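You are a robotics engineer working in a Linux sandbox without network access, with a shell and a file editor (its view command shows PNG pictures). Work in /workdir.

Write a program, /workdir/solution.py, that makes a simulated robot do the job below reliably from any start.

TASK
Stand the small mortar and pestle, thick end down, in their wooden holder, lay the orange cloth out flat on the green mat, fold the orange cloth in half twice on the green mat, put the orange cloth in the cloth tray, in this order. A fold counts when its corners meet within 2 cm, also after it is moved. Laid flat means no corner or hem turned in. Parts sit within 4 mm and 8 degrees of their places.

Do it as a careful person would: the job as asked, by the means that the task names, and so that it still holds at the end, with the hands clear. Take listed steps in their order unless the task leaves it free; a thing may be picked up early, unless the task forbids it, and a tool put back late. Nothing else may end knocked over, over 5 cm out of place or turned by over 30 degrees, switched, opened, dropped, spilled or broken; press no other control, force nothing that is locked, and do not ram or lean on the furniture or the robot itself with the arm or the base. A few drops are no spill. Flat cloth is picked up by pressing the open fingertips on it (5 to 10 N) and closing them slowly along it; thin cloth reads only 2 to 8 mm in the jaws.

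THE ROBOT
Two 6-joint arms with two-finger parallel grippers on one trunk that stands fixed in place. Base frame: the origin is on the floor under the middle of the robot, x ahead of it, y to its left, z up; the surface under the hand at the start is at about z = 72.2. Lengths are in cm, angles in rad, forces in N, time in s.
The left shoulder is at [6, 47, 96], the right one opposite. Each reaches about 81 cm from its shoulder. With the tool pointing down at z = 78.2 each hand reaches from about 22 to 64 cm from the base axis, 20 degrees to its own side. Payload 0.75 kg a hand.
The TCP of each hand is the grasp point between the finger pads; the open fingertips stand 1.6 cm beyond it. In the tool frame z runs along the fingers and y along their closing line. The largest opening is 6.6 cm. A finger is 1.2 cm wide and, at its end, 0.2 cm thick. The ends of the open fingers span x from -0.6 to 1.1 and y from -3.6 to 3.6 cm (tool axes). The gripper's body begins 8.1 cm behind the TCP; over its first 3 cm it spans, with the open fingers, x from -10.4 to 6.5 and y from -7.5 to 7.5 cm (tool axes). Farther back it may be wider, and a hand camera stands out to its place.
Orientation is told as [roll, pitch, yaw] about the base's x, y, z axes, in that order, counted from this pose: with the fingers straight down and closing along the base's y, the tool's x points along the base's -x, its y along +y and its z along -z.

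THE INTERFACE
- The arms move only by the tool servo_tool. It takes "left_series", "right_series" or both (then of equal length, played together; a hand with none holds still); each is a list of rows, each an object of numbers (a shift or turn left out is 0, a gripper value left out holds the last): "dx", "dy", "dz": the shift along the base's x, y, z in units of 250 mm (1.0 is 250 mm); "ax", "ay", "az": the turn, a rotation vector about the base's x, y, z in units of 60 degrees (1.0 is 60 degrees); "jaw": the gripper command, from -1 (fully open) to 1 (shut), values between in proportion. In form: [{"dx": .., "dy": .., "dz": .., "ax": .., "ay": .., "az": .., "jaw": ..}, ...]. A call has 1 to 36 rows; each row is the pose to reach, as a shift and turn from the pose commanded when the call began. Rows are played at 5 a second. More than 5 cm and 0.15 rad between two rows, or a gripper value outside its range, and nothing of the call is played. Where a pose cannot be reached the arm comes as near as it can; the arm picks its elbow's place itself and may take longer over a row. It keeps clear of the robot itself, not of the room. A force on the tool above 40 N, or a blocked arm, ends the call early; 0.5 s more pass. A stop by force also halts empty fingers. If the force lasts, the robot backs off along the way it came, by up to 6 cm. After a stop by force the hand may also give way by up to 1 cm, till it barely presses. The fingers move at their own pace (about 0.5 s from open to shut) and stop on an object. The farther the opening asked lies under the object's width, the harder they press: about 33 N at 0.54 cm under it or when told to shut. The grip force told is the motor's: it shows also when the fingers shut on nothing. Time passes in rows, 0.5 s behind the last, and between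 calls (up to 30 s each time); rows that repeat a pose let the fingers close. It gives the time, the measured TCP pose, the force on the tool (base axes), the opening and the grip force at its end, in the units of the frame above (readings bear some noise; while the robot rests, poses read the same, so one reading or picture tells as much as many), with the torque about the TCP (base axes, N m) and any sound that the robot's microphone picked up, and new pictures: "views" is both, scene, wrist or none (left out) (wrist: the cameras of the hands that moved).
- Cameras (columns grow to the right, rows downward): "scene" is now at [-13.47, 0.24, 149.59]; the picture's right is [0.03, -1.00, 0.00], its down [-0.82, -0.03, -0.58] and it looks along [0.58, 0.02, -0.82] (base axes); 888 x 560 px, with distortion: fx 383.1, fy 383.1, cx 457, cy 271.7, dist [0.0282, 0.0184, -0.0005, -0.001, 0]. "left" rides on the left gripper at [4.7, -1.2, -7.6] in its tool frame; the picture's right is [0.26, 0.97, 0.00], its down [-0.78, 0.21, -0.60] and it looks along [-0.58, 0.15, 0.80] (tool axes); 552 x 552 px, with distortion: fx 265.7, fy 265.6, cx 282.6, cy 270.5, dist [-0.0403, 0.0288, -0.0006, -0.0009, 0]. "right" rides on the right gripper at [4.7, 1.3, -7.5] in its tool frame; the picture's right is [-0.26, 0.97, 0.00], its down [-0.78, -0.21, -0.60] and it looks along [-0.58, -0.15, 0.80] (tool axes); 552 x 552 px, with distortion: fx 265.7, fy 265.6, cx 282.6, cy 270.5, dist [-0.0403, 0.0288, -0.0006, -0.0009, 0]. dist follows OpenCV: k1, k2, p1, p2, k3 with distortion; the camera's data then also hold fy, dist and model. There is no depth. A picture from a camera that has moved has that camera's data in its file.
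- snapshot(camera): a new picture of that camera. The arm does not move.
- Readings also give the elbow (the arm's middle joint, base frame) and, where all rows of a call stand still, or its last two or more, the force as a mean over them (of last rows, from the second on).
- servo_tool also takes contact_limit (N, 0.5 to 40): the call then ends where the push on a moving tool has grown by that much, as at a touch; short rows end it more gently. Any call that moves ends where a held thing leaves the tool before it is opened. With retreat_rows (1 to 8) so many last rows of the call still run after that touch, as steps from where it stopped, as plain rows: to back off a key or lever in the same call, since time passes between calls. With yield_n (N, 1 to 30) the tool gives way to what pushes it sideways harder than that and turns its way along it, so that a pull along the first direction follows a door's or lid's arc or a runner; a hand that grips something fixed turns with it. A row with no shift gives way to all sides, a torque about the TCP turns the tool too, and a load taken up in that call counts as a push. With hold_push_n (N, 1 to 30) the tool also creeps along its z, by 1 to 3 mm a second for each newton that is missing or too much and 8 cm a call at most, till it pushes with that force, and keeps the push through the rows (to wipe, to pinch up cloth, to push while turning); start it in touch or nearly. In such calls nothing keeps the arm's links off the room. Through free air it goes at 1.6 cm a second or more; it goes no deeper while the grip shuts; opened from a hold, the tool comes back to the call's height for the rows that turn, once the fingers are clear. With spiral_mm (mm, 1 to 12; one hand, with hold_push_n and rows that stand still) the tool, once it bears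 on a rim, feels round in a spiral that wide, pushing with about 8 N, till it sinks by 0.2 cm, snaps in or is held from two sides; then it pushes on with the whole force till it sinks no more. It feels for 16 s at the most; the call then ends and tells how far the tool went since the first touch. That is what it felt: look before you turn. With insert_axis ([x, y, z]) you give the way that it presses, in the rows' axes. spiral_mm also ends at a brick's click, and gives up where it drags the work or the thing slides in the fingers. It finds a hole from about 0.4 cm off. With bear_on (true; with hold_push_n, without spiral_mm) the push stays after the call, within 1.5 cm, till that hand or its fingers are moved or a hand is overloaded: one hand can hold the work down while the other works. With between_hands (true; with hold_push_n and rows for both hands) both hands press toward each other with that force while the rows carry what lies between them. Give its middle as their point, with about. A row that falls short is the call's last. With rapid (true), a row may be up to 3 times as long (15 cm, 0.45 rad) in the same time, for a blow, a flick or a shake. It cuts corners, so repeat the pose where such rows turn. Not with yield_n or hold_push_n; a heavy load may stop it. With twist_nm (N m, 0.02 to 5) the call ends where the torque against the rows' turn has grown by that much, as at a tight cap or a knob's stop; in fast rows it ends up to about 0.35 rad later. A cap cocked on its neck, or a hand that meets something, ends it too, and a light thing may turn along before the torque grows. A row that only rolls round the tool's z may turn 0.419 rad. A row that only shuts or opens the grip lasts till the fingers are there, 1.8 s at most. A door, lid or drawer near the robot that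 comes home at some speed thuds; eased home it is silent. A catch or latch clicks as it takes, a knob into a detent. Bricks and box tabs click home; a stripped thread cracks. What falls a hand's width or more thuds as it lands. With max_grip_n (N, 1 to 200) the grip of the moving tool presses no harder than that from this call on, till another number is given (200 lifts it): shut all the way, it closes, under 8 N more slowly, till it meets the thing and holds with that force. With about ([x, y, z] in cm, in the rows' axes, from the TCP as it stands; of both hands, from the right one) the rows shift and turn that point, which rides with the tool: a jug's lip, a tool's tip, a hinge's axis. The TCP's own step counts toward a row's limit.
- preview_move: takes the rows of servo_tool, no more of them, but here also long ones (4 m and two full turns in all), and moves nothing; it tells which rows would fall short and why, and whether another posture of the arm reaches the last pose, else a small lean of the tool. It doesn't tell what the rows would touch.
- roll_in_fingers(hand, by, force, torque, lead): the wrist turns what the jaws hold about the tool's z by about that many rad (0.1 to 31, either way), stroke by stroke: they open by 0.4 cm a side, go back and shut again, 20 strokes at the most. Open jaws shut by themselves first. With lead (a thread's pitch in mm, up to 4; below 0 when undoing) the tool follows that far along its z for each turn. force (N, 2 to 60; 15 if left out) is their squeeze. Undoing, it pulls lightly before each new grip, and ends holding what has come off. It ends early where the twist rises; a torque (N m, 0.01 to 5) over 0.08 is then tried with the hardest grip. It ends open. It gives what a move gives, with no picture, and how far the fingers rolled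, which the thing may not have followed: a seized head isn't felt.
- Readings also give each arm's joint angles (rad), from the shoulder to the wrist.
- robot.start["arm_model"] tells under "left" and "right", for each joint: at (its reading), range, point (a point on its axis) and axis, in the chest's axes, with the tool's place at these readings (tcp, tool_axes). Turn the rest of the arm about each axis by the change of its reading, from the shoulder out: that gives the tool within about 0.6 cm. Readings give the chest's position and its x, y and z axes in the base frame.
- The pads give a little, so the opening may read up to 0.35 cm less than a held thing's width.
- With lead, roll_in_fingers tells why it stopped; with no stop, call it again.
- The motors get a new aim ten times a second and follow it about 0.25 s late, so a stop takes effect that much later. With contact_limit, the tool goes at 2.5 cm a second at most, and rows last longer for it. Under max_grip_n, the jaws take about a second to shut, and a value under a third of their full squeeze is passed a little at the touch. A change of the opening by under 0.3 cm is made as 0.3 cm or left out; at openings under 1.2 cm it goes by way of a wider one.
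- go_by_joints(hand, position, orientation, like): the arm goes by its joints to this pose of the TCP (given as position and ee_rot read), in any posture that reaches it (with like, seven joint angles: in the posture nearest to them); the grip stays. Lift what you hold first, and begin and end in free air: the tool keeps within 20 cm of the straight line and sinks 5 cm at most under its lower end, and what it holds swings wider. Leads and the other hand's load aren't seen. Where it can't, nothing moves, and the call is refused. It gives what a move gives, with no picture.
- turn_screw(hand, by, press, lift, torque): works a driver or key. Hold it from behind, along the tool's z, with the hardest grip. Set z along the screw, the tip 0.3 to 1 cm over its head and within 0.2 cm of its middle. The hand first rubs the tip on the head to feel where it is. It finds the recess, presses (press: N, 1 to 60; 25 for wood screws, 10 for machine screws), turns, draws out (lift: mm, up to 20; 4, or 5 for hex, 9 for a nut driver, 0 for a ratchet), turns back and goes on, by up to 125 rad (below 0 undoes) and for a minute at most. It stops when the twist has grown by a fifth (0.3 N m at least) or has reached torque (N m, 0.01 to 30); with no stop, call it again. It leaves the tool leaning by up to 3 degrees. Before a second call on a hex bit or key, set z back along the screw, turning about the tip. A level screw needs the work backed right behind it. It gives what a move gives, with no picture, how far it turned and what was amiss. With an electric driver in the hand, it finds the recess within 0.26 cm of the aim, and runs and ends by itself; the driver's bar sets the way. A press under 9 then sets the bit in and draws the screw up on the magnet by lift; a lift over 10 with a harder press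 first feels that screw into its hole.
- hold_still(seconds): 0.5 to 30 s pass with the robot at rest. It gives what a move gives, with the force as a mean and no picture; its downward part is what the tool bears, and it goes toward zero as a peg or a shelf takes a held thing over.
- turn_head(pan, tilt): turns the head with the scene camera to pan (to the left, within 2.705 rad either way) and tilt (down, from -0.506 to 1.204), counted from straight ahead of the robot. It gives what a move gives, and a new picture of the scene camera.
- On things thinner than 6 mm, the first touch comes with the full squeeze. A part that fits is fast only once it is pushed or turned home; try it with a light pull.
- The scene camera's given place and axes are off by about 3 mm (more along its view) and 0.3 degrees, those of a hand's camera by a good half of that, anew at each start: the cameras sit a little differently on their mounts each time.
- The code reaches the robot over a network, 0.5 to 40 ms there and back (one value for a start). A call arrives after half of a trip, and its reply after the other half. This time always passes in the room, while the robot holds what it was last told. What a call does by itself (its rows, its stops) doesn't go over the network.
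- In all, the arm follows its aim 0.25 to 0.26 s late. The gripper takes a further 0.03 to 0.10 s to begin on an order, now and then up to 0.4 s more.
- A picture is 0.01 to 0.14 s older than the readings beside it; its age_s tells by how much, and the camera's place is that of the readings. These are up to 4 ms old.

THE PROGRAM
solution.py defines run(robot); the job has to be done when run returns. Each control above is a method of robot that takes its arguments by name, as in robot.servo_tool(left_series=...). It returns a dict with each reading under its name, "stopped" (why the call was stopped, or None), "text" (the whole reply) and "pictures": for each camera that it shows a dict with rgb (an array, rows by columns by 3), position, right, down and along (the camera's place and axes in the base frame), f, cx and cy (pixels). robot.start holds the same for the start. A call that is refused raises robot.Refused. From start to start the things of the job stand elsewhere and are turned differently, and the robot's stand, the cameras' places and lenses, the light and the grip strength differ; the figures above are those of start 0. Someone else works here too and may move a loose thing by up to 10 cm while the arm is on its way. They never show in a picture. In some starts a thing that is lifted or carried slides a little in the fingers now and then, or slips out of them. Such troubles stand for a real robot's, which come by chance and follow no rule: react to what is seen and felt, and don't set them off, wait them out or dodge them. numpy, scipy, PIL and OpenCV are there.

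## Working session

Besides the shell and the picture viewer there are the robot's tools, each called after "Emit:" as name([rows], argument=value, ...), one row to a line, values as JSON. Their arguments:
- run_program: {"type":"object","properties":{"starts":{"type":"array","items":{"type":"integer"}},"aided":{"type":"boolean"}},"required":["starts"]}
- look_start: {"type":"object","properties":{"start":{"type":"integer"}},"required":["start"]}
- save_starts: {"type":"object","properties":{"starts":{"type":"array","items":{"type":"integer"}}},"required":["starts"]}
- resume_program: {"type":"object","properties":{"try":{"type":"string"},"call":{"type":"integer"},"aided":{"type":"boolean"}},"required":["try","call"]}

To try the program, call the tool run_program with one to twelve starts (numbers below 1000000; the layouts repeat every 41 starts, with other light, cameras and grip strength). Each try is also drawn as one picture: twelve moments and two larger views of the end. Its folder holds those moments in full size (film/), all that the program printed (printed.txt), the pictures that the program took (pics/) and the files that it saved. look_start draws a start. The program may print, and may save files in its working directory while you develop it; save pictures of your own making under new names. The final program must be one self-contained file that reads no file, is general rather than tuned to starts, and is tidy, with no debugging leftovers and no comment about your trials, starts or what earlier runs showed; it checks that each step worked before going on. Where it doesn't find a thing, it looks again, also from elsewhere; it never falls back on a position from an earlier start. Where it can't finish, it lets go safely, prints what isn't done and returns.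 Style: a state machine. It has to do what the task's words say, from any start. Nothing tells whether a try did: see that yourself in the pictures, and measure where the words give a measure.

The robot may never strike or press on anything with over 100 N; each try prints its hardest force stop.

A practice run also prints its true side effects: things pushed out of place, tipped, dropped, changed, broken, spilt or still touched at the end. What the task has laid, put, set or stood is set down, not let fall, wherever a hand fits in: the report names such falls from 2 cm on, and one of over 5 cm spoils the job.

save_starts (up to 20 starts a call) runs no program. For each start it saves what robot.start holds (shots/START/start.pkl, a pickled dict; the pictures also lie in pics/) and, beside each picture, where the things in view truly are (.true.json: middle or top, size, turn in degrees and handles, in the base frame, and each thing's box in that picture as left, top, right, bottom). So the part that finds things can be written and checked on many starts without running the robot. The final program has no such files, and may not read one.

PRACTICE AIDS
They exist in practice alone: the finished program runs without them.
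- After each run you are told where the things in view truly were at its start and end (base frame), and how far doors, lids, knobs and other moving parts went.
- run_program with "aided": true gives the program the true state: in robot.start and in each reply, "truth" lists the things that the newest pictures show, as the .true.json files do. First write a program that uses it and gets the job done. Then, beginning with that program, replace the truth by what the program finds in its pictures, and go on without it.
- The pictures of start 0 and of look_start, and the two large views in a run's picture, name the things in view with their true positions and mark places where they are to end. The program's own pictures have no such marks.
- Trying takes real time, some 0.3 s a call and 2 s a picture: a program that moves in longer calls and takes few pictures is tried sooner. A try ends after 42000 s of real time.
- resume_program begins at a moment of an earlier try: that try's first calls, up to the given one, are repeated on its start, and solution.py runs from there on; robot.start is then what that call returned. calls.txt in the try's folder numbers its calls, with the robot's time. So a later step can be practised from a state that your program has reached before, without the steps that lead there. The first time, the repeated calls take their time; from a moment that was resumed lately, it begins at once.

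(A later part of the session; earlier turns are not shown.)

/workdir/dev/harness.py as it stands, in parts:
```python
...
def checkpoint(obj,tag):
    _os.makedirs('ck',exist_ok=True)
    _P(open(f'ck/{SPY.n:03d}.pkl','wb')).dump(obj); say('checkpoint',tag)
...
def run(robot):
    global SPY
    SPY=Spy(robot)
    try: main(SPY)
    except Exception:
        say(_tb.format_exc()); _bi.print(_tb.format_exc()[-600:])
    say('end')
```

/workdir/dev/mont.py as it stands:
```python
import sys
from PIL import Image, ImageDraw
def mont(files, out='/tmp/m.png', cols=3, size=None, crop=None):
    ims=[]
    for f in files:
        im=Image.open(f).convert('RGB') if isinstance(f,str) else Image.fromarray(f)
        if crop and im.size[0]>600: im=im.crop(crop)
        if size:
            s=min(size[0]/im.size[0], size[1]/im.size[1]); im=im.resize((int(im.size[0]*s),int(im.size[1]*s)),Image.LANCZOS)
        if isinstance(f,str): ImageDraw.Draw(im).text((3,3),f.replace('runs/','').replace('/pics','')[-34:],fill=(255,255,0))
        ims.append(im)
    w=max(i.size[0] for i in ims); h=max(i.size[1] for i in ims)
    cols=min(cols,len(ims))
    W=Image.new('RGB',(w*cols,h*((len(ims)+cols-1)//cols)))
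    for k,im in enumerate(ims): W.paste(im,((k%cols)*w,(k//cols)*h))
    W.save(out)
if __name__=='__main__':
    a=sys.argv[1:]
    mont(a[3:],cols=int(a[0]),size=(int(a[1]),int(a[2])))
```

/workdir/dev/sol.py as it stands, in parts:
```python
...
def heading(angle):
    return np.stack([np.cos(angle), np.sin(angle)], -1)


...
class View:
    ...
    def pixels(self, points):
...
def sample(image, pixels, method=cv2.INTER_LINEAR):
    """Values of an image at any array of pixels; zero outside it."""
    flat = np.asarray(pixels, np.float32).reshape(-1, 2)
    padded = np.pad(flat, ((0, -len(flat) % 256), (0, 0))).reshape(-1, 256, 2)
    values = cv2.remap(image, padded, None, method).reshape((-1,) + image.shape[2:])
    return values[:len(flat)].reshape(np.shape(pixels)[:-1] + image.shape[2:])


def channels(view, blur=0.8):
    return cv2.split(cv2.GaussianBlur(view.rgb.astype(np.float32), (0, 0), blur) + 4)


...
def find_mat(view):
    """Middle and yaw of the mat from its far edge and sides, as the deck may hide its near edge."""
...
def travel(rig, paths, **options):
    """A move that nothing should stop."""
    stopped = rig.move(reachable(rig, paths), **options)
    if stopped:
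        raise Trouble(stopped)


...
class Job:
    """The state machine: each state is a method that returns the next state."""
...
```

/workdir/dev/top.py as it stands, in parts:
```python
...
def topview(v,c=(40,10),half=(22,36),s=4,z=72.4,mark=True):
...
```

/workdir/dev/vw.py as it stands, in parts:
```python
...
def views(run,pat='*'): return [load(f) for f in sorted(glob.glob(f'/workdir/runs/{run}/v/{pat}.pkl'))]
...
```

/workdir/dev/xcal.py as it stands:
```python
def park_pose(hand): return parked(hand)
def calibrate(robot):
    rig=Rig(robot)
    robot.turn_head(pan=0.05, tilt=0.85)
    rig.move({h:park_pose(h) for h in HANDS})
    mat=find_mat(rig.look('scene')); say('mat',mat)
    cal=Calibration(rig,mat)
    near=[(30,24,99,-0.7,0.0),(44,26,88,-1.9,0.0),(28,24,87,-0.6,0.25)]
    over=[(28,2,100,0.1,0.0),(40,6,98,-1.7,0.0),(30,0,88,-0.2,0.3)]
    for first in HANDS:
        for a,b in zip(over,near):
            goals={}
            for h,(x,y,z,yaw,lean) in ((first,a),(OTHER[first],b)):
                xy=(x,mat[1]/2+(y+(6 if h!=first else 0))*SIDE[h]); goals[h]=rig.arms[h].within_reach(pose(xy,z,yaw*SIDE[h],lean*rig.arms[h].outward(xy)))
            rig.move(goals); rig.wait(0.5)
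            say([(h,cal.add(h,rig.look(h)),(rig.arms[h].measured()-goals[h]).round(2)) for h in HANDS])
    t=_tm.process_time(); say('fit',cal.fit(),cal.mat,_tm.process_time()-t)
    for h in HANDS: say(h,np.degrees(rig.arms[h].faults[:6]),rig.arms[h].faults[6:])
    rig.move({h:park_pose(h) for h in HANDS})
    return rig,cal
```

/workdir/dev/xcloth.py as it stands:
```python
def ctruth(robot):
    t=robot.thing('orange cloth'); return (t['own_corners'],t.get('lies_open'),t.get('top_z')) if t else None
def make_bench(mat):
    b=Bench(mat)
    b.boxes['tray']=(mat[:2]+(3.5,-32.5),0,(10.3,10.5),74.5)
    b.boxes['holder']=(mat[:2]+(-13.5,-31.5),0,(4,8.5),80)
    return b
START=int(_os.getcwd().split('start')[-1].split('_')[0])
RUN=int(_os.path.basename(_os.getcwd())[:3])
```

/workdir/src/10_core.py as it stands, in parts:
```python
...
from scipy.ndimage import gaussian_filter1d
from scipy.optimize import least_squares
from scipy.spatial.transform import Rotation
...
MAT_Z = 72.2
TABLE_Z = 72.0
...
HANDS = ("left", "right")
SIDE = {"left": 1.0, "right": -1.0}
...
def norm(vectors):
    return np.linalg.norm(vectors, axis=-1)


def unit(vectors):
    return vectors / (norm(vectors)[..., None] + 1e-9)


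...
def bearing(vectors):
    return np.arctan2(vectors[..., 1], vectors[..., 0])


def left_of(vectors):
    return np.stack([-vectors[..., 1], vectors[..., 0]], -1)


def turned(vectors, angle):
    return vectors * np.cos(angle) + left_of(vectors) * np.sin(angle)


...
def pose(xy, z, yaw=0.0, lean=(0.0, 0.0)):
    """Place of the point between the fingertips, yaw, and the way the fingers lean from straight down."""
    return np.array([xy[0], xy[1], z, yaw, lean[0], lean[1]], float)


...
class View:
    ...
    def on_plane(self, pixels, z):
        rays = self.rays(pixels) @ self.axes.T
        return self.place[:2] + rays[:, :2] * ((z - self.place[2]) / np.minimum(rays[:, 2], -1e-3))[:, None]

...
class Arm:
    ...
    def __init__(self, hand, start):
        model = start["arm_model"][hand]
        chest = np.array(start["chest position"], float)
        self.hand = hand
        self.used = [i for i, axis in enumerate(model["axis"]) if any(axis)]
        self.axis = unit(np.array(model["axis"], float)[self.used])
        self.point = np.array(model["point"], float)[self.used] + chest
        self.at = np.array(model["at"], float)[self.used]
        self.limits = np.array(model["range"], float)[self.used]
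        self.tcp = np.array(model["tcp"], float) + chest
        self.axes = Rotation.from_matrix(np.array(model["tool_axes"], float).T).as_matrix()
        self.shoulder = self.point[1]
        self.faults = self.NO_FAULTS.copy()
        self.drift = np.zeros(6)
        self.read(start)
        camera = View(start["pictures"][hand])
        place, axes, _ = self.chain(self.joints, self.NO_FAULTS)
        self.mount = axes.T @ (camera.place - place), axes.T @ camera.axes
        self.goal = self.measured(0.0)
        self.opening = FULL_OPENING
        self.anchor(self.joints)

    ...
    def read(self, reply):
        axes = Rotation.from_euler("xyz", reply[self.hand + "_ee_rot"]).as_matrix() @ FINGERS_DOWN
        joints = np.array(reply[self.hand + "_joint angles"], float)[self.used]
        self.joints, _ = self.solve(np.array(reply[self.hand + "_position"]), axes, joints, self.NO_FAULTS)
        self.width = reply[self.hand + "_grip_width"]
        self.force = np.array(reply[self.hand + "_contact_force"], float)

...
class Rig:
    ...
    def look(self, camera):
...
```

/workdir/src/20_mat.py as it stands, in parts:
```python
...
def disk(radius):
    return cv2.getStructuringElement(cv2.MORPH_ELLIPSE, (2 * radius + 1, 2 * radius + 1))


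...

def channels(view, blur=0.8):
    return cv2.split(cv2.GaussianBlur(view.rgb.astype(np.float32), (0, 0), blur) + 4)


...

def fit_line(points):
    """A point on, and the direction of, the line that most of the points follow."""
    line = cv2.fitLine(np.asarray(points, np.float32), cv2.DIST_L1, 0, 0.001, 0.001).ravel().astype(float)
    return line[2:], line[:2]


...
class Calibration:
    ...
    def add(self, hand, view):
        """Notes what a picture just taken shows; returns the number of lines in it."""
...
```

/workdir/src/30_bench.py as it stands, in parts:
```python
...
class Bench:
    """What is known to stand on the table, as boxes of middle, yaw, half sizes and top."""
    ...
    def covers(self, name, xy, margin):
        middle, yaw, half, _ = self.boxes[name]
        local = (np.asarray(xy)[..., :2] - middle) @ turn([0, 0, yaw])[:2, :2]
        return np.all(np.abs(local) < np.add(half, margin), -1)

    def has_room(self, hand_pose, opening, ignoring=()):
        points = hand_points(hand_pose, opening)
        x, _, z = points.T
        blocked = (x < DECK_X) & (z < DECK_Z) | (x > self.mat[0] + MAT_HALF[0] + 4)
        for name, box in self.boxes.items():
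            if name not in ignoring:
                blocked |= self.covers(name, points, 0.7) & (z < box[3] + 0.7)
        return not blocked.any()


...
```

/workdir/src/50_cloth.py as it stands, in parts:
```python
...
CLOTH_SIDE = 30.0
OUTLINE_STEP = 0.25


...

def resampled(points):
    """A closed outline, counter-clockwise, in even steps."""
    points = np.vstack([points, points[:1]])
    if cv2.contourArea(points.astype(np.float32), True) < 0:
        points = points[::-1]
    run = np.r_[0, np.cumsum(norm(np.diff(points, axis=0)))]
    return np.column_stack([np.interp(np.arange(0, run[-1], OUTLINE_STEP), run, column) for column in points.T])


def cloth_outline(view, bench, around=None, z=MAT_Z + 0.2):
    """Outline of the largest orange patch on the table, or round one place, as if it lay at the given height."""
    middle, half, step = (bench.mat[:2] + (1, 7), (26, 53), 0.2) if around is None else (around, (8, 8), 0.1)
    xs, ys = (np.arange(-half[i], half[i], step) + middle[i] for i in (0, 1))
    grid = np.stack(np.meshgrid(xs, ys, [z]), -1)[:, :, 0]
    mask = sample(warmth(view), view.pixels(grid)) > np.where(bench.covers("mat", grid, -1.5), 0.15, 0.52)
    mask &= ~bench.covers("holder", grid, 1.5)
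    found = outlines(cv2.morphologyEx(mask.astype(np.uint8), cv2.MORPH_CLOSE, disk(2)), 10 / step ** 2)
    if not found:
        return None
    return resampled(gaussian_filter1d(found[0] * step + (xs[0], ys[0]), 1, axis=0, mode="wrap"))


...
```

View /tmp/m.png

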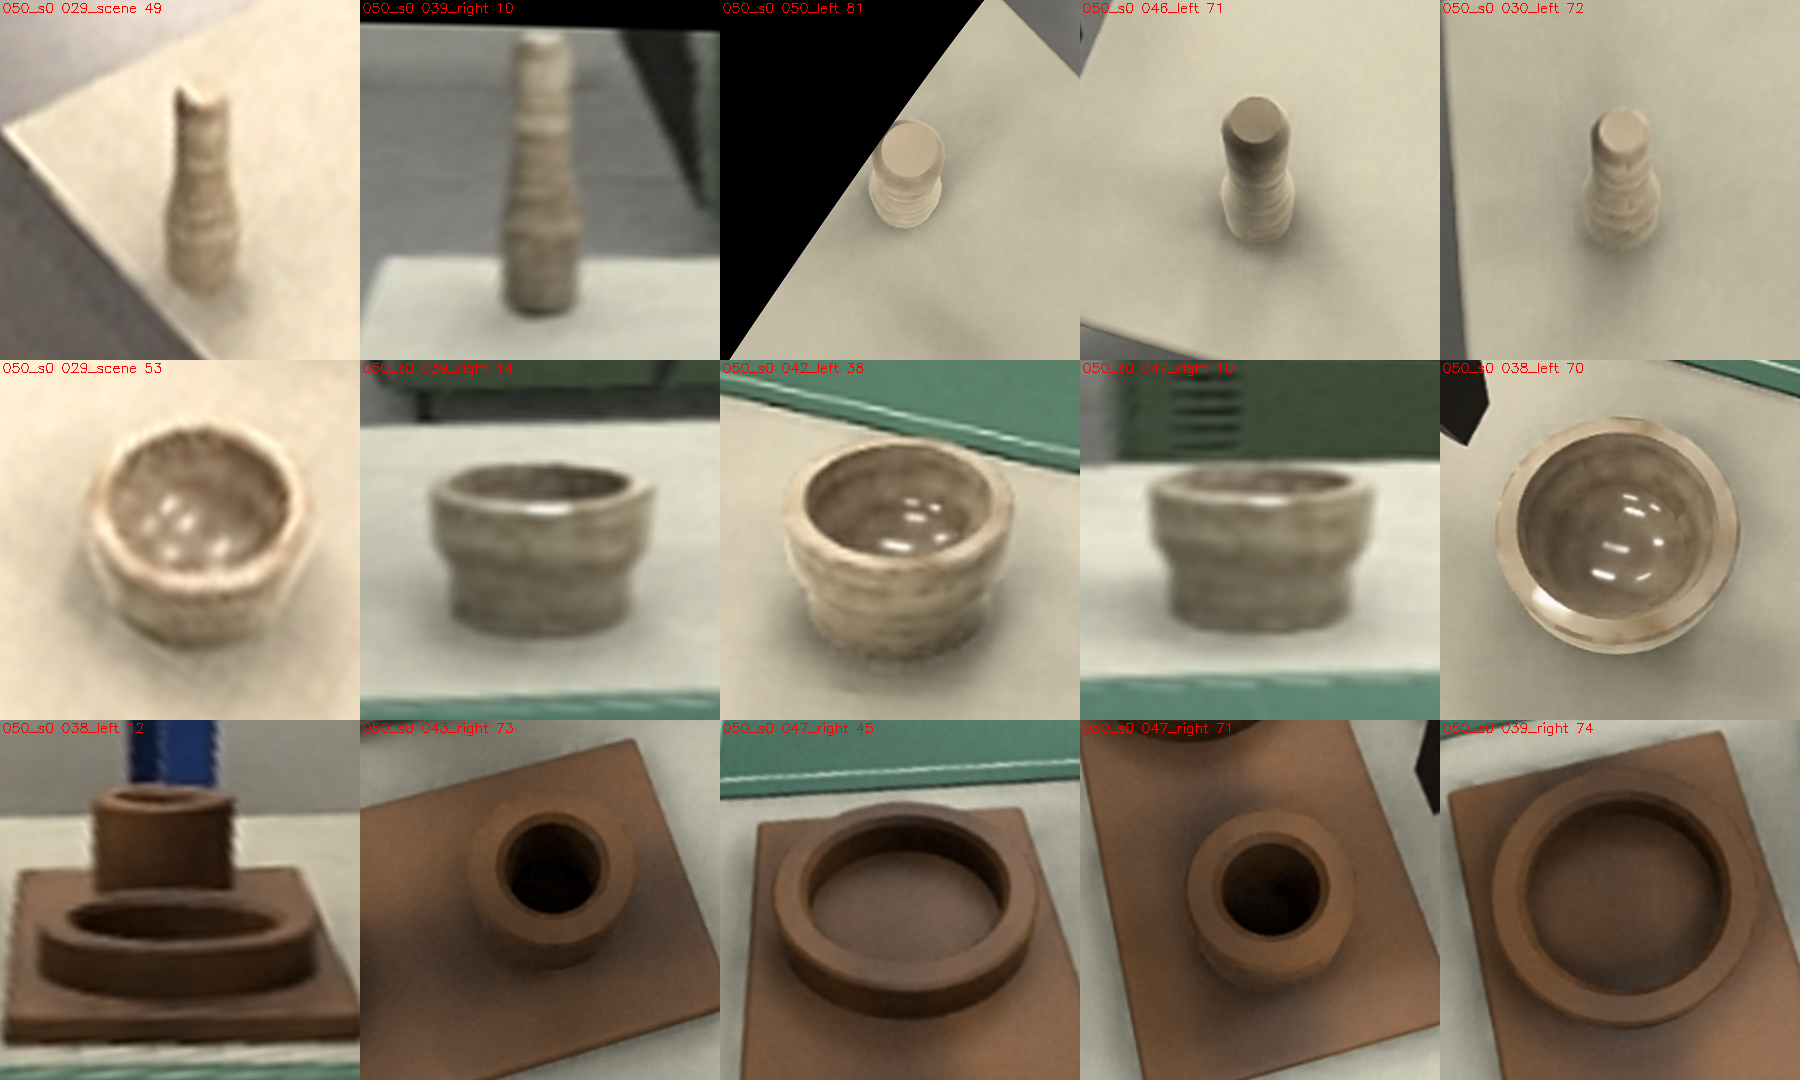

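```bash
cd /workdir
cd dev; cp z.py zside.py; cat > z.py <<'E'
from vw import *
ims=[]
for d in sorted(glob.glob('/workdir/runs/009_*'))[:8]+['/workdir/runs/050_start2']:
    r=d.split('/')[-1]
    for v in views(r,'003_scene')+views(r,'0[012]?_left')[4:5]:
        R,G,B=channels(v,1.0); a=np.log(R/G); b=np.log(G/B)
        mat=find_mat(views(r,'003_scene')[0])
        g=np.stack(np.meshgrid(np.arange(24,52,1.),mat[1]+np.arange(23,50,1.),[72]),-1).reshape(-1,3)
        u=v.pixels(g); ok=sample(R,u)>90; t=np.percentile(sample(a,u)[ok],35)
        f=np.clip((a-t+0.05)*850,0,255).astype(np.uint8); f=cv2.applyColorMap(f,cv2.COLORMAP_TURBO)[...,::-1]
        c=tuple(map(float,v.pixels([31,mat[1]+35,73]))); n=170 if v.tool is None else 380
        ims+=[cv2.resize(cv2.getRectSubPix(np.ascontiguousarray(x),(n,n),c),(225,225),interpolation=cv2.INTER_AREA) for x in (v.rgb,f)]
mont(ims,cols=8)
E
python3 z.py
```

```text
(no output)
```

View /tmp/m.png

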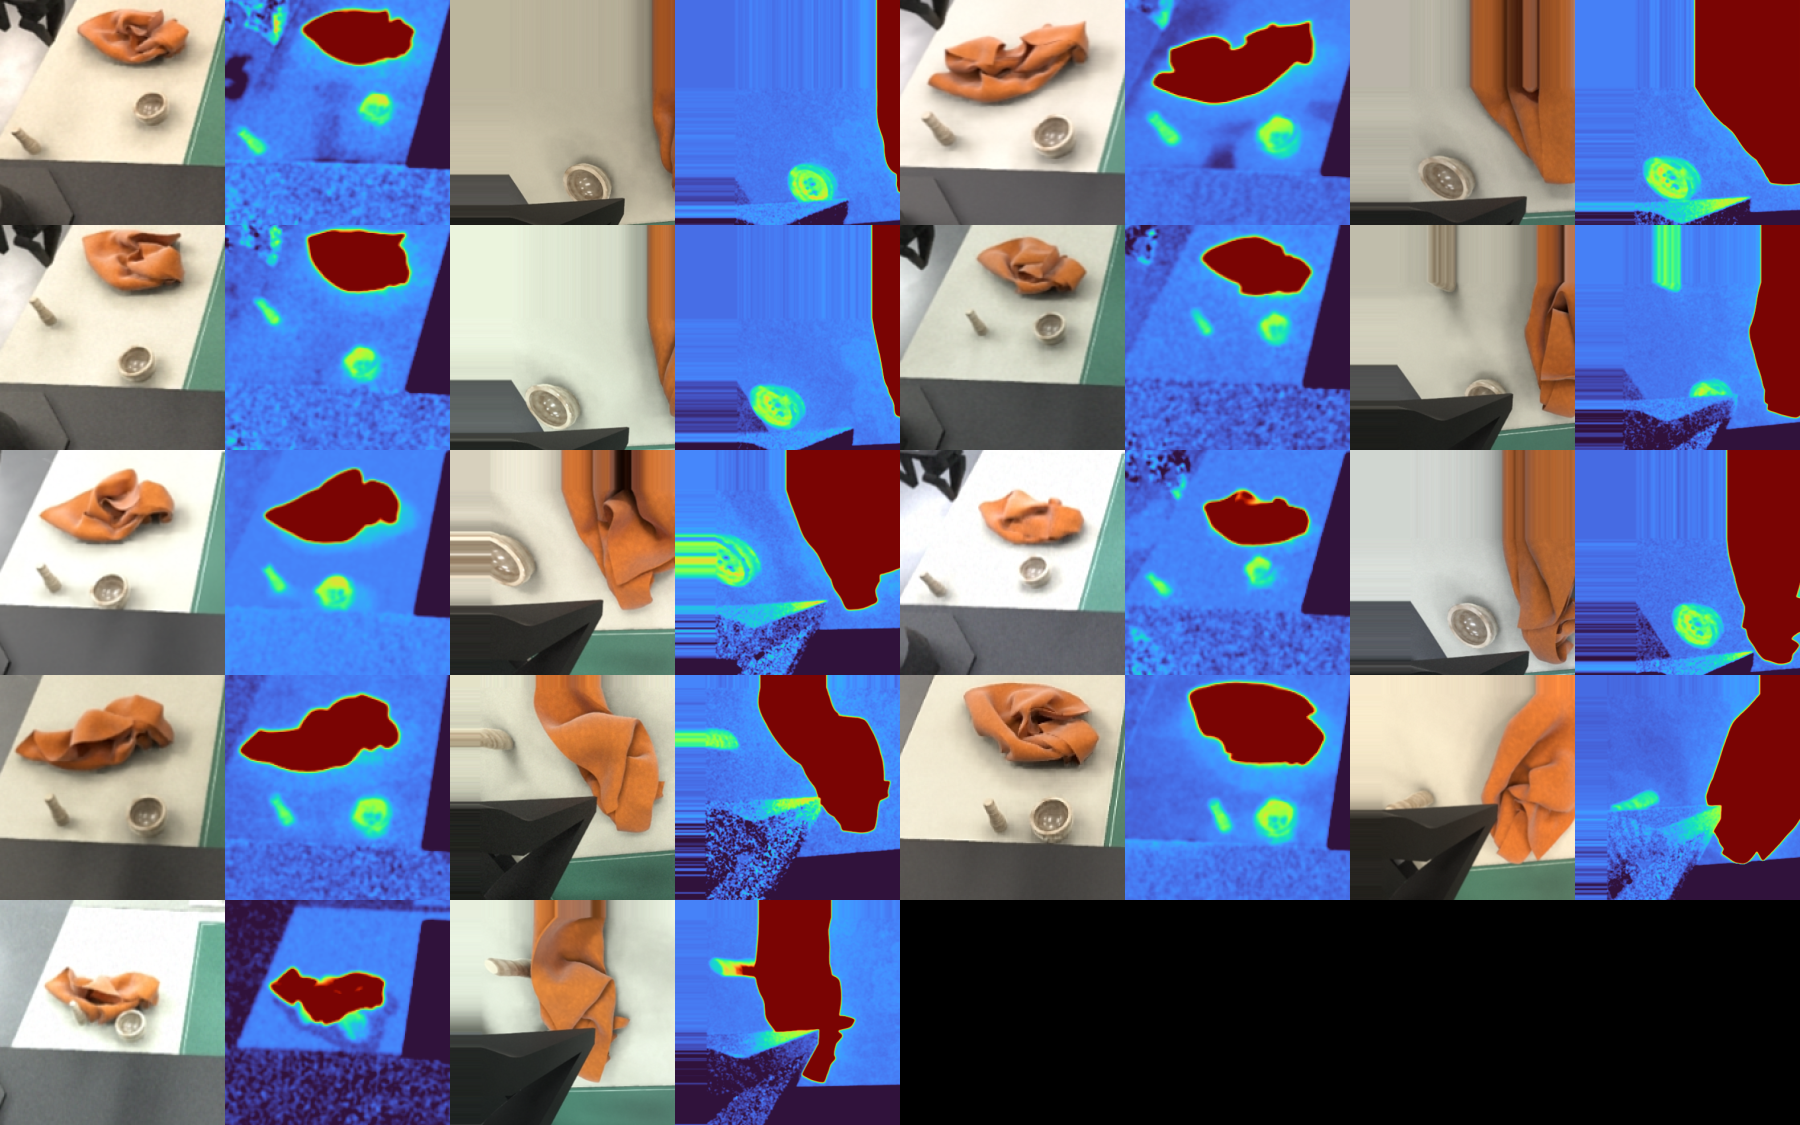

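```bash
cd /workdir/dev; cat > z.py <<'E'
from vw import *
from scipy.optimize import minimize
V=lambda p,r='050_start0':views(r,p+'*')[0]
def sc(vs,x,y,z,r,sign=1):
    w=heading(np.linspace(0,2*np.pi,72,endpoint=False)); s=0
    for v in vs:
        f=lambda rr:sample(v.L,v.pixels(np.column_stack([(x,y)+rr*w,[z]*72])),cv2.INTER_CUBIC)
        s+=np.tanh(sign*(f(r+0.06)-f(r-0.06))/0.2).mean()
    return s/len(vs)
for name,keys,guesses in (('socket',('035','043','047','031'),[(28,-28,75.2,1.15,1),(28,-28,75.4,1.35,1)]),('ring',('035','039','043','047'),[(28,-19.4,73.4,2.45,1),(28,-19.4,73.6,2.7,1),(28,-19.4,72.4,2.45,-1)]),('bowl',('030','034','038','042'),[(32.1,36.3,75.4,2.25,1)])):
    vs=[V(k) for k in keys]
    for v in vs: v.L=np.log(sum(channels(v,0.6)))
    for g in guesses:
        best=min((minimize(lambda p:-sc(vs,*p,g[4]),p0,method='Nelder-Mead',options=dict(initial_simplex=p0+np.vstack([np.zeros(4),0.1*np.eye(4)]))) for p0 in np.array(g[:4])+np.random.randn(12,4)*(0.2,0.2,0.1,0.03)),key=lambda r:r.fun)
        print(name,best.x,round(-best.fun,2),[round(sc([v],*best.x,g[4]),2) for v in vs])
import top
ims=[top.topview(V(k),(28,-23.5),(6,10),30,z)[0] for k,z in(('035',72.4),('039',73.6),('047',75.4))]+[top.topview(V(k),(45,-24.5),(15,25),12,74.5)[0] for k in('035','043','029')]
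mont(ims,cols=3)
E
python3 z.py
```

```text
socket [ 28.18 -28.32  75.16   1.07] 0.99 [np.float32(1.0), np.float32(1.0), np.float32(1.0), np.float32(0.98)]
socket [ 28.17 -28.32  75.18   1.06] 0.99 [np.float32(1.0), np.float32(1.0), np.float32(1.0), np.float32(0.98)]
ring [ 28.14 -19.44  73.83   2.47] 0.82 [np.float32(0.8), np.float32(0.88), np.float32(0.85), np.float32(0.76)]
ring [ 28.14 -19.43  73.83   2.47] 0.82 [np.float32(0.8), np.float32(0.88), np.float32(0.85), np.float32(0.76)]
ring [ 28.3  -19.25  73.01   2.22] 0.48 [np.float32(0.49), np.float32(0.47), np.float32(0.56), np.float32(0.38)]
bowl [32.18 36.31 75.31  2.28] 0.85 [np.float32(0.93), np.float32(0.81), np.float32(0.85), np.float32(0.82)]
```

View /tmp/m.png

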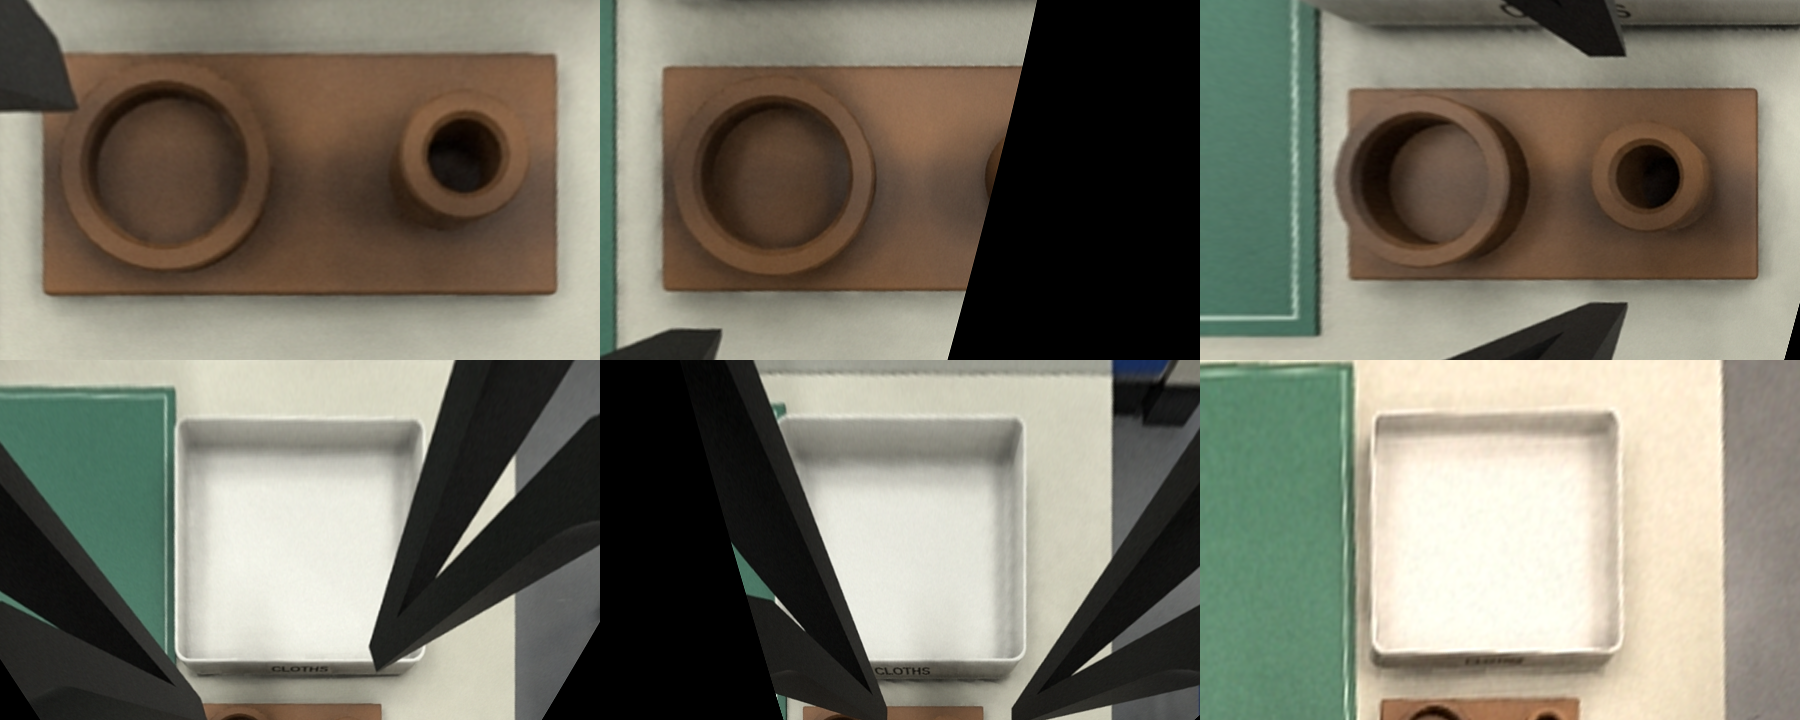

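```bash
cd /workdir && python3 - <<'E'
import re
s=open('src/20_mat.py').read()
s=s.replace('''def channels(view''','''def grid_round(middle, half, step, z):
    """Level points round a place, in rows of like y."""
    xs, ys = (middle[i] + step * np.arange(-int(half[i] / step), int(half[i] / step) + 1) for i in (0, 1))
    return np.stack(np.meshgrid(xs, ys, [z]), -1)[:, :, 0]


def channels(view''',1)
open('src/20_mat.py','w').write(s)
s=open('src/50_cloth.py').read()
s=s.replace('''    xs, ys = (np.arange(-half[i], half[i], step) + middle[i] for i in (0, 1))
    grid = np.stack(np.meshgrid(xs, ys, [z]), -1)[:, :, 0]
''','''    grid = grid_round(middle, half, step, z)
''').replace("found[0] * step + (xs[0], ys[0])","found[0] * step + grid[0, 0, :2]")
open('src/50_cloth.py','w').write(s)
E
cat > src/40_pieces.py <<'E'
# ---------------------------------------------------------------- seeing the holder, the tray and the stone pieces

UP = np.array([0.0, 0.0, 1.0])
CIRCLE = heading(np.linspace(0, 2 * np.pi, 120, endpoint=False))
TABLE_HALF = np.array([21.0, 52.0])
HOLDER_HALF = np.array([8.5, 4.0])
HOLDER_FLOOR = 72.4
TRAY_HALF = np.array([9.85, 10.1])
TRAY_FLOOR = 72.4
TRAY_RIM = 74.5


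class Piece:
    """A turned stone piece: its radii by height, where the fingertips go, and its seat in the holder."""

    def __init__(self, name, profile, held_at, width, seat_offset, seat_radius, seat_top):
        self.name, self.held_at, self.width = name, held_at, width
        self.seat_offset, self.seat_radius, self.seat_top = seat_offset, seat_radius, seat_top
        self.heights, self.radii = np.array(profile).T
        self.height, self.radius = self.heights.max(), self.radii.max()

    def surface(self, axis, share=1.0, around=24):
        """Points on the piece with its foot at the origin."""
        side = unit(np.cross(axis, UP + (0.01, 0, 0)))
        ring = CIRCLE[::len(CIRCLE) // around] @ [side, np.cross(axis, side)]
        return (self.heights[:, None, None] * axis + share * self.radii[:, None, None] * ring).reshape(-1, 3)


MORTAR = Piece("mortar", [(0.1, 2.25), (1.3, 2.3), (1.9, 2.65), (3.3, 2.8)], 1.9, 5.5, 4.1, 2.47, 73.83)
PESTLE = Piece("pestle", [(0.1, 0.75), (0.6, 0.97), (2.2, 1.0), (3.6, 0.8), (5.2, 0.65), (6.6, 0.72), (7, 0.52)],
               4.6, 1.4, -4.8, 1.07, 75.17)
BOWL_RADIUS = 2.28


def hollow_scores(view, grid, outline):
    """How well a dark hollow with this outline fits the picture, with its middle at each point of a level grid."""
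    step = grid[0, 1, 0] - grid[0, 0, 0]
    margin = int(np.abs(outline).max() / step) + 2
    wider = np.pad(grid, ((margin, margin), (margin, margin), (0, 0)), "reflect", reflect_type="odd")
    level = cv2.GaussianBlur(sample(np.log(sum(channels(view, 0.6))), view.pixels(wider)), (0, 0), 1.0)
    slope = np.stack(np.gradient(level)[::-1], -1)
    slope /= np.hypot(norm(slope), 0.025)[..., None]
    kernel = np.zeros((2 * margin + 1, 2 * margin + 1, 2), np.float32)
    columns, rows = np.round(outline / step).astype(int).T + margin
    np.add.at(kernel, (rows, columns), left_of(unit(np.roll(outline, 1, 0) - np.roll(outline, -1, 0))) / len(outline))
    return cv2.matchTemplate(slope, kernel, cv2.TM_CCORR)


def best_of(grid, scores):
    best = np.unravel_index(scores.argmax(), scores.shape)
    return scores[best], grid[best][:2]


def find_hollow(view, near, reach, radius, z):
    """Score and middle of a round hollow near a place."""
    grid = grid_round(near, (reach, reach), 0.04, z)
    return best_of(grid, hollow_scores(view, grid, radius * CIRCLE))


def find_holder(view, bench):
    """Middle and yaw of the holder, from its two seats."""
    grid = grid_round(bench.mat[:2] - (0, 28), (22, 26), 0.125, 0.0)
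    red, green, _ = channels(view, 2.0)
    sockets, rings = (hollow_scores(view, grid + piece.seat_top * UP, piece.seat_radius * CIRCLE)
                      * (sample(red / green, view.pixels(grid + piece.seat_top * UP)) > 1.12) for piece in (PESTLE, MORTAR))
    socket_score, socket = best_of(grid, sockets)
    spaced = np.abs(norm(grid[..., :2] - socket) - MORTAR.seat_offset + PESTLE.seat_offset) < 0.4
    ring_score, ring = best_of(grid, rings * spaced)
    if min(socket_score, ring_score) < 0.35:
        return None
    return socket - PESTLE.seat_offset * unit(ring - socket), bearing(ring - socket)


def find_tray(view, bench):
    """Middle and yaw of the tray, from the inner edge of its rim."""
    grid = grid_round(bench.mat[:2] - (0, 30), (16, 16), 0.2, TRAY_RIM)
    rim = CIRCLE / np.abs(CIRCLE).max(1)[:, None] * TRAY_HALF
    fits = [(*best_of(grid, hollow_scores(view, grid, turned(rim, yaw))), yaw) for yaw in np.linspace(-0.6, 0.6, 49)]
    score, middle, yaw = max(fits, key=lambda fit: fit[0])
    return (middle, yaw) if score > 0.3 else None


def stone_map(view, bench):
    """Two values for each pixel: whether it shows cream stone, and how much it tells."""
    red, green, _ = channels(view, 1.0)
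    tint = np.log(red / green)
    table = grid_round(bench.mat, TABLE_HALF, 1.0, TABLE_Z)
    bare = view.pixels(table[~bench.covers("mat", table, 1)])
    bare = bare[(sample(green, bare) > 110) & (np.abs(sample(tint, bare)) < 0.15)]
    if len(bare) > 30:
        tint -= np.median(sample(tint, bare))
    rows, columns = np.mgrid[2:len(red):4, 2:red.shape[1]:4]
    on_mat = bench.covers("mat", view.on_plane(np.stack([columns, rows], -1), MAT_Z), -1.2).reshape(rows.shape)
    on_mat = cv2.resize(on_mat.astype(np.uint8), red.shape[::-1]) > 0
    stone = np.where(on_mat, np.interp(tint, (-0.22, -0.05), (0, 1)), np.interp(tint, (0.02, 0.06), (0, 1)))
    stone *= np.interp(tint, (0.17, 0.27), (1, 0))
    telling = np.interp(np.maximum(red, green), (55, 75), (0, 1))
    stone = cv2.morphologyEx((stone * telling).astype(np.float32), cv2.MORPH_OPEN, disk(2))
    return np.dstack([stone, telling]).astype(np.float32)


def outline_score(sights, piece, foot, axis):
    """How much more stone the pictures show just inside a piece's outline than just outside it."""
    points, sums = foot + piece.surface(axis), 0
    for view, stone in sights:
        pixels = np.clip(view.pixels(points), -2000, 2000).astype(np.float32)
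        outline = resampled(cv2.convexHull(pixels)[:, 0], count=48)
        out = left_of(unit(np.roll(outline, 1, 0) - np.roll(outline, -1, 0))) * view.focal[0] / norm(foot - view.place)
        offsets = np.array([-0.6, -0.35, -0.15, 0.15, 0.35, 0.6])
        sums = sums + sample(stone, outline + offsets[:, None, None] * out).reshape(2, -1, 2).mean(1)
    inside, outside = sums[:, 0] / np.maximum(sums[:, 1], 0.5 + 0.2 * len(sights))
    return inside - outside


def fit_piece(sights, piece, foot, axis):
    """Score, foot and axis of the piece, shifted on its level and turned till it fits the pictures best."""
    def placed(values):
        new_axis = np.r_[turned(axis[:2], values[2] / 3), axis[2]] if len(values) > 2 else axis
        return foot + np.r_[values[:2], 0] + (axis - new_axis) * piece.height / 2, new_axis

    count = 2 if axis[2] > 0.9 else 3
    simplex = np.vstack([np.zeros(count), 0.4 * np.eye(count)])
    fit = minimize(lambda values: -outline_score(sights, piece, *placed(values)), simplex[0], method="Nelder-Mead",
                   options={"initial_simplex": simplex, "xatol": 0.02, "fatol": 0.002, "maxfev": 40 * count})
    return -fit.fun, *placed(fit.x)


def seek_piece(sights, bench, piece, middle, half, axes=(UP,)):
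    """Score, foot and axis of the best fit within a part of the table."""
    grid, guesses = grid_round(middle, half, 0.5, 0.0), []
    grid[..., 2] = bench.floor(grid)
    for axis in axes:
        feet = grid + (1 - abs(axis[2])) * piece.radius * UP
        points = feet[:, :, None] + piece.surface(axis, 0.7, 4)
        sums = sum(sample(stone, view.pixels(points)).mean(2) for view, stone in sights)
        scores = cv2.GaussianBlur(sums[..., 0] / (sums[..., 1] + 0.2 * len(sights)), (0, 0), 0.6)
        peaks = (scores >= cv2.dilate(scores, disk(3))) & (scores > 0.25)
        guesses += [(score, foot, axis) for score, foot in zip(scores[peaks], feet[peaks])]
    guesses.sort(key=lambda guess: -guess[0])
    fits = [fit_piece(sights, piece, foot, axis) for _, foot, axis in guesses[:3 + len(axes)]]
    return max(fits, key=lambda fit: fit[0], default=(0.0, None, None))


E
python3 - <<'E'
s=open('/workdir/src/10_core.py').read()
s=s.replace("import least_squares","import least_squares, minimize"); open('/workdir/src/10_core.py','w').write(s)
s=open('/workdir/src/50_cloth.py').read()
i,j=s.index('def resampled'),s.index('def cloth_outline')
f=s[i:j].replace("def resampled(points):","def resampled(points, count=None):").replace('''    return np.column_stack([np.interp(np.arange(0, run[-1], OUTLINE_STEP), run, column) for column in points.T])''','''    stations = np.linspace(0, run[-1], count or int(run[-1] / OUTLINE_STEP) + 1, endpoint=False)
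    return np.column_stack([np.interp(stations, run, column) for column in points.T])''')
s=(s[:i]+s[j:]).replace("OUTLINE_STEP = 0.25\n",""); open('/workdir/src/50_cloth.py','w').write(s)
s=open('/workdir/src/20_mat.py').read()
s=s.replace("def fit_line(",f+"def fit_line(",1).replace("pictures\n\ndef disk","pictures\n\nOUTLINE_STEP = 0.25\n\n\ndef disk"); open('/workdir/src/20_mat.py','w').write(s)
s=open('/workdir/src/30_bench.py').read()
s=s.replace('''    def has_room(''','''    def floor(self, xy):
        """The height at which things stand in these places."""
        height = np.where(self.covers("mat", xy, 0), MAT_Z, TABLE_Z)
        for name, level in (("holder", HOLDER_FLOOR), ("tray", TRAY_FLOOR)):
            height = np.where(self.covers(name, xy, 0), level, height)
        return height

    def has_room(''').replace('''        middle, yaw, half, _ = self.boxes[name]
''','''        if name not in self.boxes:
            return np.zeros(np.shape(xy)[:-1], bool)
        middle, yaw, half, _ = self.boxes[name]
''')
open('/workdir/src/30_bench.py','w').write(s)
E
cat > dev/e20.py <<'E'
def main(robot):
    rig,cal=calibrate(robot); bench=Bench(cal.mat); m=cal.mat
    job=Job(robot); job.rig,job.bench=rig,bench; checkpoint((job,'cal'),'cal')
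    rig.look('scene')
    for x,y,z in ((28,40,92),(36,27,90),(46,38,90),(33,48,88)):
        travel(rig,{h:pose((x,m[1]+y*SIDE[h]),z,-0.26*SIDE[h]) for h in HANDS})
        rig.look('left'); rig.look('right')
E
dev/build.sh dev/xcal.py dev/xcloth.py dev/xjob.py dev/e20.py
```

```text
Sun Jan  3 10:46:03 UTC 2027
```

Emit:
run_program(starts=[2,5,9,10,12,18], aided=true)

```text
start 2: the program ran to its end; ended at 45 s after 41 calls; force stops 0; side effects: none; picture: runs/051_start2/film.png
truly, at the start (base frame, cm): small cream mortar middle [27.3, 23.6, 73.7], turned -104.0 degrees; small cream pestle middle [28.9, 34.0, 75.5], turned -71.0 degrees; orange cloth middle [34.4, 29.0, 74.3], its own corners [[40.5, 27.0, 72.3], [33.2, 20.1, 72.1], [30.8, 25.4, 75.9], [38.0, 41.0, 72.2]], 20% lying open; green mat top [36.5, -7.0, 72.2], turned -90.0 degrees; cloth tray top [40.0, -39.5, 72.4], turned -90.0 degrees; wooden mortar holder middle [23.0, -38.5, 73.7], turned -90.0 degrees
truly, at the end (base frame, cm): small cream mortar middle [27.3, 23.6, 73.7], turned -104.0 degrees; small cream pestle middle [28.9, 34.0, 75.5], turned -71.0 degrees; orange cloth middle [34.4, 29.0, 74.3], its own corners [[40.5, 27.0, 72.3], [33.2, 20.1, 72.1], [30.8, 25.4, 75.9], [38.0, 41.0, 72.2]], 20% lying open; green mat top [36.5, -7.0, 72.2], turned -90.0 degrees; cloth tray top [40.0, -39.5, 72.4], turned -90.0 degrees; cloth tray middle [40.0, -39.5, 73.2], turned -90.0 degrees; wooden mortar holder middle [23.0, -38.5, 73.7], turned -90.0 degrees

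start 5: the program ran to its end; ended at 44 s after 41 calls; force stops 0; side effects: none; picture: runs/051_start5/film.png
truly, at the start (base frame, cm): small cream mortar middle [25.4, 21.0, 73.7], turned -96.0 degrees; small cream pestle middle [25.1, 28.3, 75.5], turned -97.0 degrees; orange cloth middle [40.5, 25.7, 73.9], its own corners [[45.3, 21.0, 72.3], [36.0, 20.7, 72.1], [41.4, 18.0, 77.3], [47.0, 36.7, 72.1]], 27% lying open; green mat top [36.5, -7.0, 72.2], turned -90.0 degrees; cloth tray top [40.0, -39.5, 72.4], turned -90.0 degrees
truly, at the end (base frame, cm): small cream mortar middle [25.4, 21.0, 73.7], turned -96.0 degrees; small cream pestle middle [25.1, 28.3, 75.5], turned -97.0 degrees; orange cloth middle [40.5, 25.7, 73.9], its own corners [[45.3, 21.0, 72.3], [36.0, 20.7, 72.1], [41.4, 18.0, 77.3], [47.0, 36.7, 72.1]], 27% lying open; green mat top [36.5, -7.0, 72.2], turned -90.0 degrees; cloth tray top [40.0, -39.5, 72.4], turned -90.0 degrees; cloth tray middle [40.0, -39.5, 73.2], turned -90.0 degrees; wooden mortar holder middle [23.0, -38.5, 73.7], turned -90.0 degrees

start 9: the program ran to its end; ended at 45 s after 41 calls; force stops 0; side effects: none; picture: runs/051_start9/film.png
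truly, at the start (base frame, cm): small cream mortar middle [31.2, 35.5, 73.7], turned -95.0 degrees; small cream pestle middle [24.6, 34.8, 75.5], turned -112.0 degrees; orange cloth middle [47.7, 41.5, 73.9], its own corners [[53.8, 38.5, 72.3], [44.0, 34.8, 72.1], [42.8, 40.3, 76.3], [53.7, 51.7, 72.1]], 20% lying open; green mat top [41.5, 8.0, 72.2], turned -90.0 degrees; cloth tray top [45.0, -24.5, 72.4], turned -90.0 degrees; wooden mortar holder middle [28.0, -23.5, 73.7], turned -90.0 degrees; cloth tray middle [45.0, -24.5, 73.2], turned -90.0 degrees
truly, at the end (base frame, cm): small cream mortar middle [31.2, 35.5, 73.7], turned -95.0 degrees; small cream pestle middle [24.6, 34.8, 75.5], turned -112.0 degrees; orange cloth middle [47.7, 41.5, 73.9], its own corners [[53.8, 38.5, 72.3], [44.0, 34.8, 72.1], [42.8, 40.3, 76.3], [53.7, 51.7, 72.1]], 20% lying open; green mat top [41.5, 8.0, 72.2], turned -90.0 degrees; cloth tray top [45.0, -24.5, 72.4], turned -90.0 degrees; wooden mortar holder middle [28.0, -23.5, 73.7], turned -90.0 degrees; cloth tray middle [45.0, -24.5, 73.2], turned -90.0 degrees

start 10: the program ran to its end; ended at 44 s after 41 calls; force stops 0; side effects: none; picture: runs/051_start10/film.png
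truly, at the start (base frame, cm): small cream mortar middle [25.7, 35.1, 73.7], turned -73.0 degrees; small cream pestle middle [45.6, 34.0, 75.5], turned -92.0 degrees; orange cloth middle [40.1, 44.7, 74.1], its own corners [[46.8, 42.3, 72.5], [38.5, 37.4, 72.1], [37.8, 44.1, 79.0], [44.4, 56.1, 72.1]], 22% lying open; green mat top [41.5, 8.0, 72.2], turned -90.0 degrees; cloth tray top [45.0, -24.5, 72.4], turned -90.0 degrees; wooden mortar holder middle [28.0, -23.5, 73.7], turned -90.0 degrees; cloth tray middle [45.0, -24.5, 73.2], turned -90.0 degrees
truly, at the end (base frame, cm): small cream mortar middle [25.7, 35.1, 73.7], turned -73.0 degrees; small cream pestle middle [45.6, 34.0, 75.5], turned -92.0 degrees; orange cloth middle [40.1, 44.7, 74.1], its own corners [[46.8, 42.3, 72.5], [38.5, 37.4, 72.1], [37.8, 44.1, 79.0], [44.4, 56.1, 72.1]], 22% lying open; green mat top [41.5, 8.0, 72.2], turned -90.0 degrees; cloth tray top [45.0, -24.5, 72.4], turned -90.0 degrees; wooden mortar holder middle [28.0, -23.5, 73.7], turned -90.0 degrees; cloth tray middle [45.0, -24.5, 73.2], turned -90.0 degrees

start 12: the program ran to its end; ended at 45 s after 41 calls; force stops 0; side effects: none; picture: runs/051_start12/film.png
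truly, at the start (base frame, cm): small cream mortar middle [22.4, 29.6, 73.7], turned -96.0 degrees; small cream pestle middle [24.2, 36.1, 75.5], turned -118.0 degrees; orange cloth middle [38.6, 37.3, 73.8], its own corners [[44.8, 34.3, 72.4], [36.8, 30.4, 72.1], [47.1, 38.0, 73.1], [42.5, 49.9, 72.2]], 25% lying open; green mat top [36.5, 3.0, 72.2], turned -90.0 degrees; cloth tray top [40.0, -29.5, 72.4], turned -90.0 degrees; wooden mortar holder middle [23.0, -28.5, 73.7], turned -90.0 degrees; cloth tray middle [40.0, -29.5, 73.2], turned -90.0 degrees
truly, at the end (base frame, cm): small cream mortar middle [22.4, 29.6, 73.7], turned -96.0 degrees; small cream pestle middle [24.2, 36.1, 75.5], turned -118.0 degrees; orange cloth middle [38.6, 37.3, 73.8], its own corners [[44.8, 34.3, 72.4], [36.8, 30.4, 72.1], [47.1, 38.0, 73.1], [42.5, 49.9, 72.2]], 25% lying open; green mat top [36.5, 3.0, 72.2], turned -90.0 degrees; cloth tray top [40.0, -29.5, 72.4], turned -90.0 degrees; cloth tray middle [40.0, -29.5, 73.2], turned -90.0 degrees; wooden mortar holder middle [23.0, -28.5, 73.7], turned -90.0 degrees

start 18: the program ran to its end; ended at 45 s after 41 calls; force stops 0; side effects: none; picture: runs/051_start18/film.png
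truly, at the start (base frame, cm): small cream mortar middle [25.4, 37.5, 73.7], turned -101.0 degrees; small cream pestle middle [34.4, 40.6, 75.5], turned -80.0 degrees; orange cloth middle [45.5, 44.4, 74.1], its own corners [[50.1, 38.9, 72.1], [41.6, 37.5, 72.1], [41.4, 41.5, 75.8], [53.2, 55.1, 72.1]], 20% lying open; green mat top [41.5, 8.0, 72.2], turned -90.0 degrees; cloth tray top [45.0, -24.5, 72.4], turned -90.0 degrees; wooden mortar holder middle [28.0, -23.5, 73.7], turned -90.0 degrees; cloth tray middle [45.0, -24.5, 73.2], turned -90.0 degrees
truly, at the end (base frame, cm): small cream mortar middle [25.4, 37.5, 73.7], turned -101.0 degrees; small cream pestle middle [34.4, 40.6, 75.5], turned -80.0 degrees; orange cloth middle [45.5, 44.4, 74.1], its own corners [[50.1, 38.9, 72.1], [41.6, 37.5, 72.1], [41.4, 41.5, 75.8], [53.2, 55.1, 72.1]], 20% lying open; green mat top [41.5, 8.0, 72.2], turned -90.0 degrees; cloth tray top [45.0, -24.5, 72.4], turned -90.0 degrees; wooden mortar holder middle [28.0, -23.5, 73.7], turned -90.0 degrees; cloth tray middle [45.0, -24.5, 73.2], turned -90.0 degrees
```

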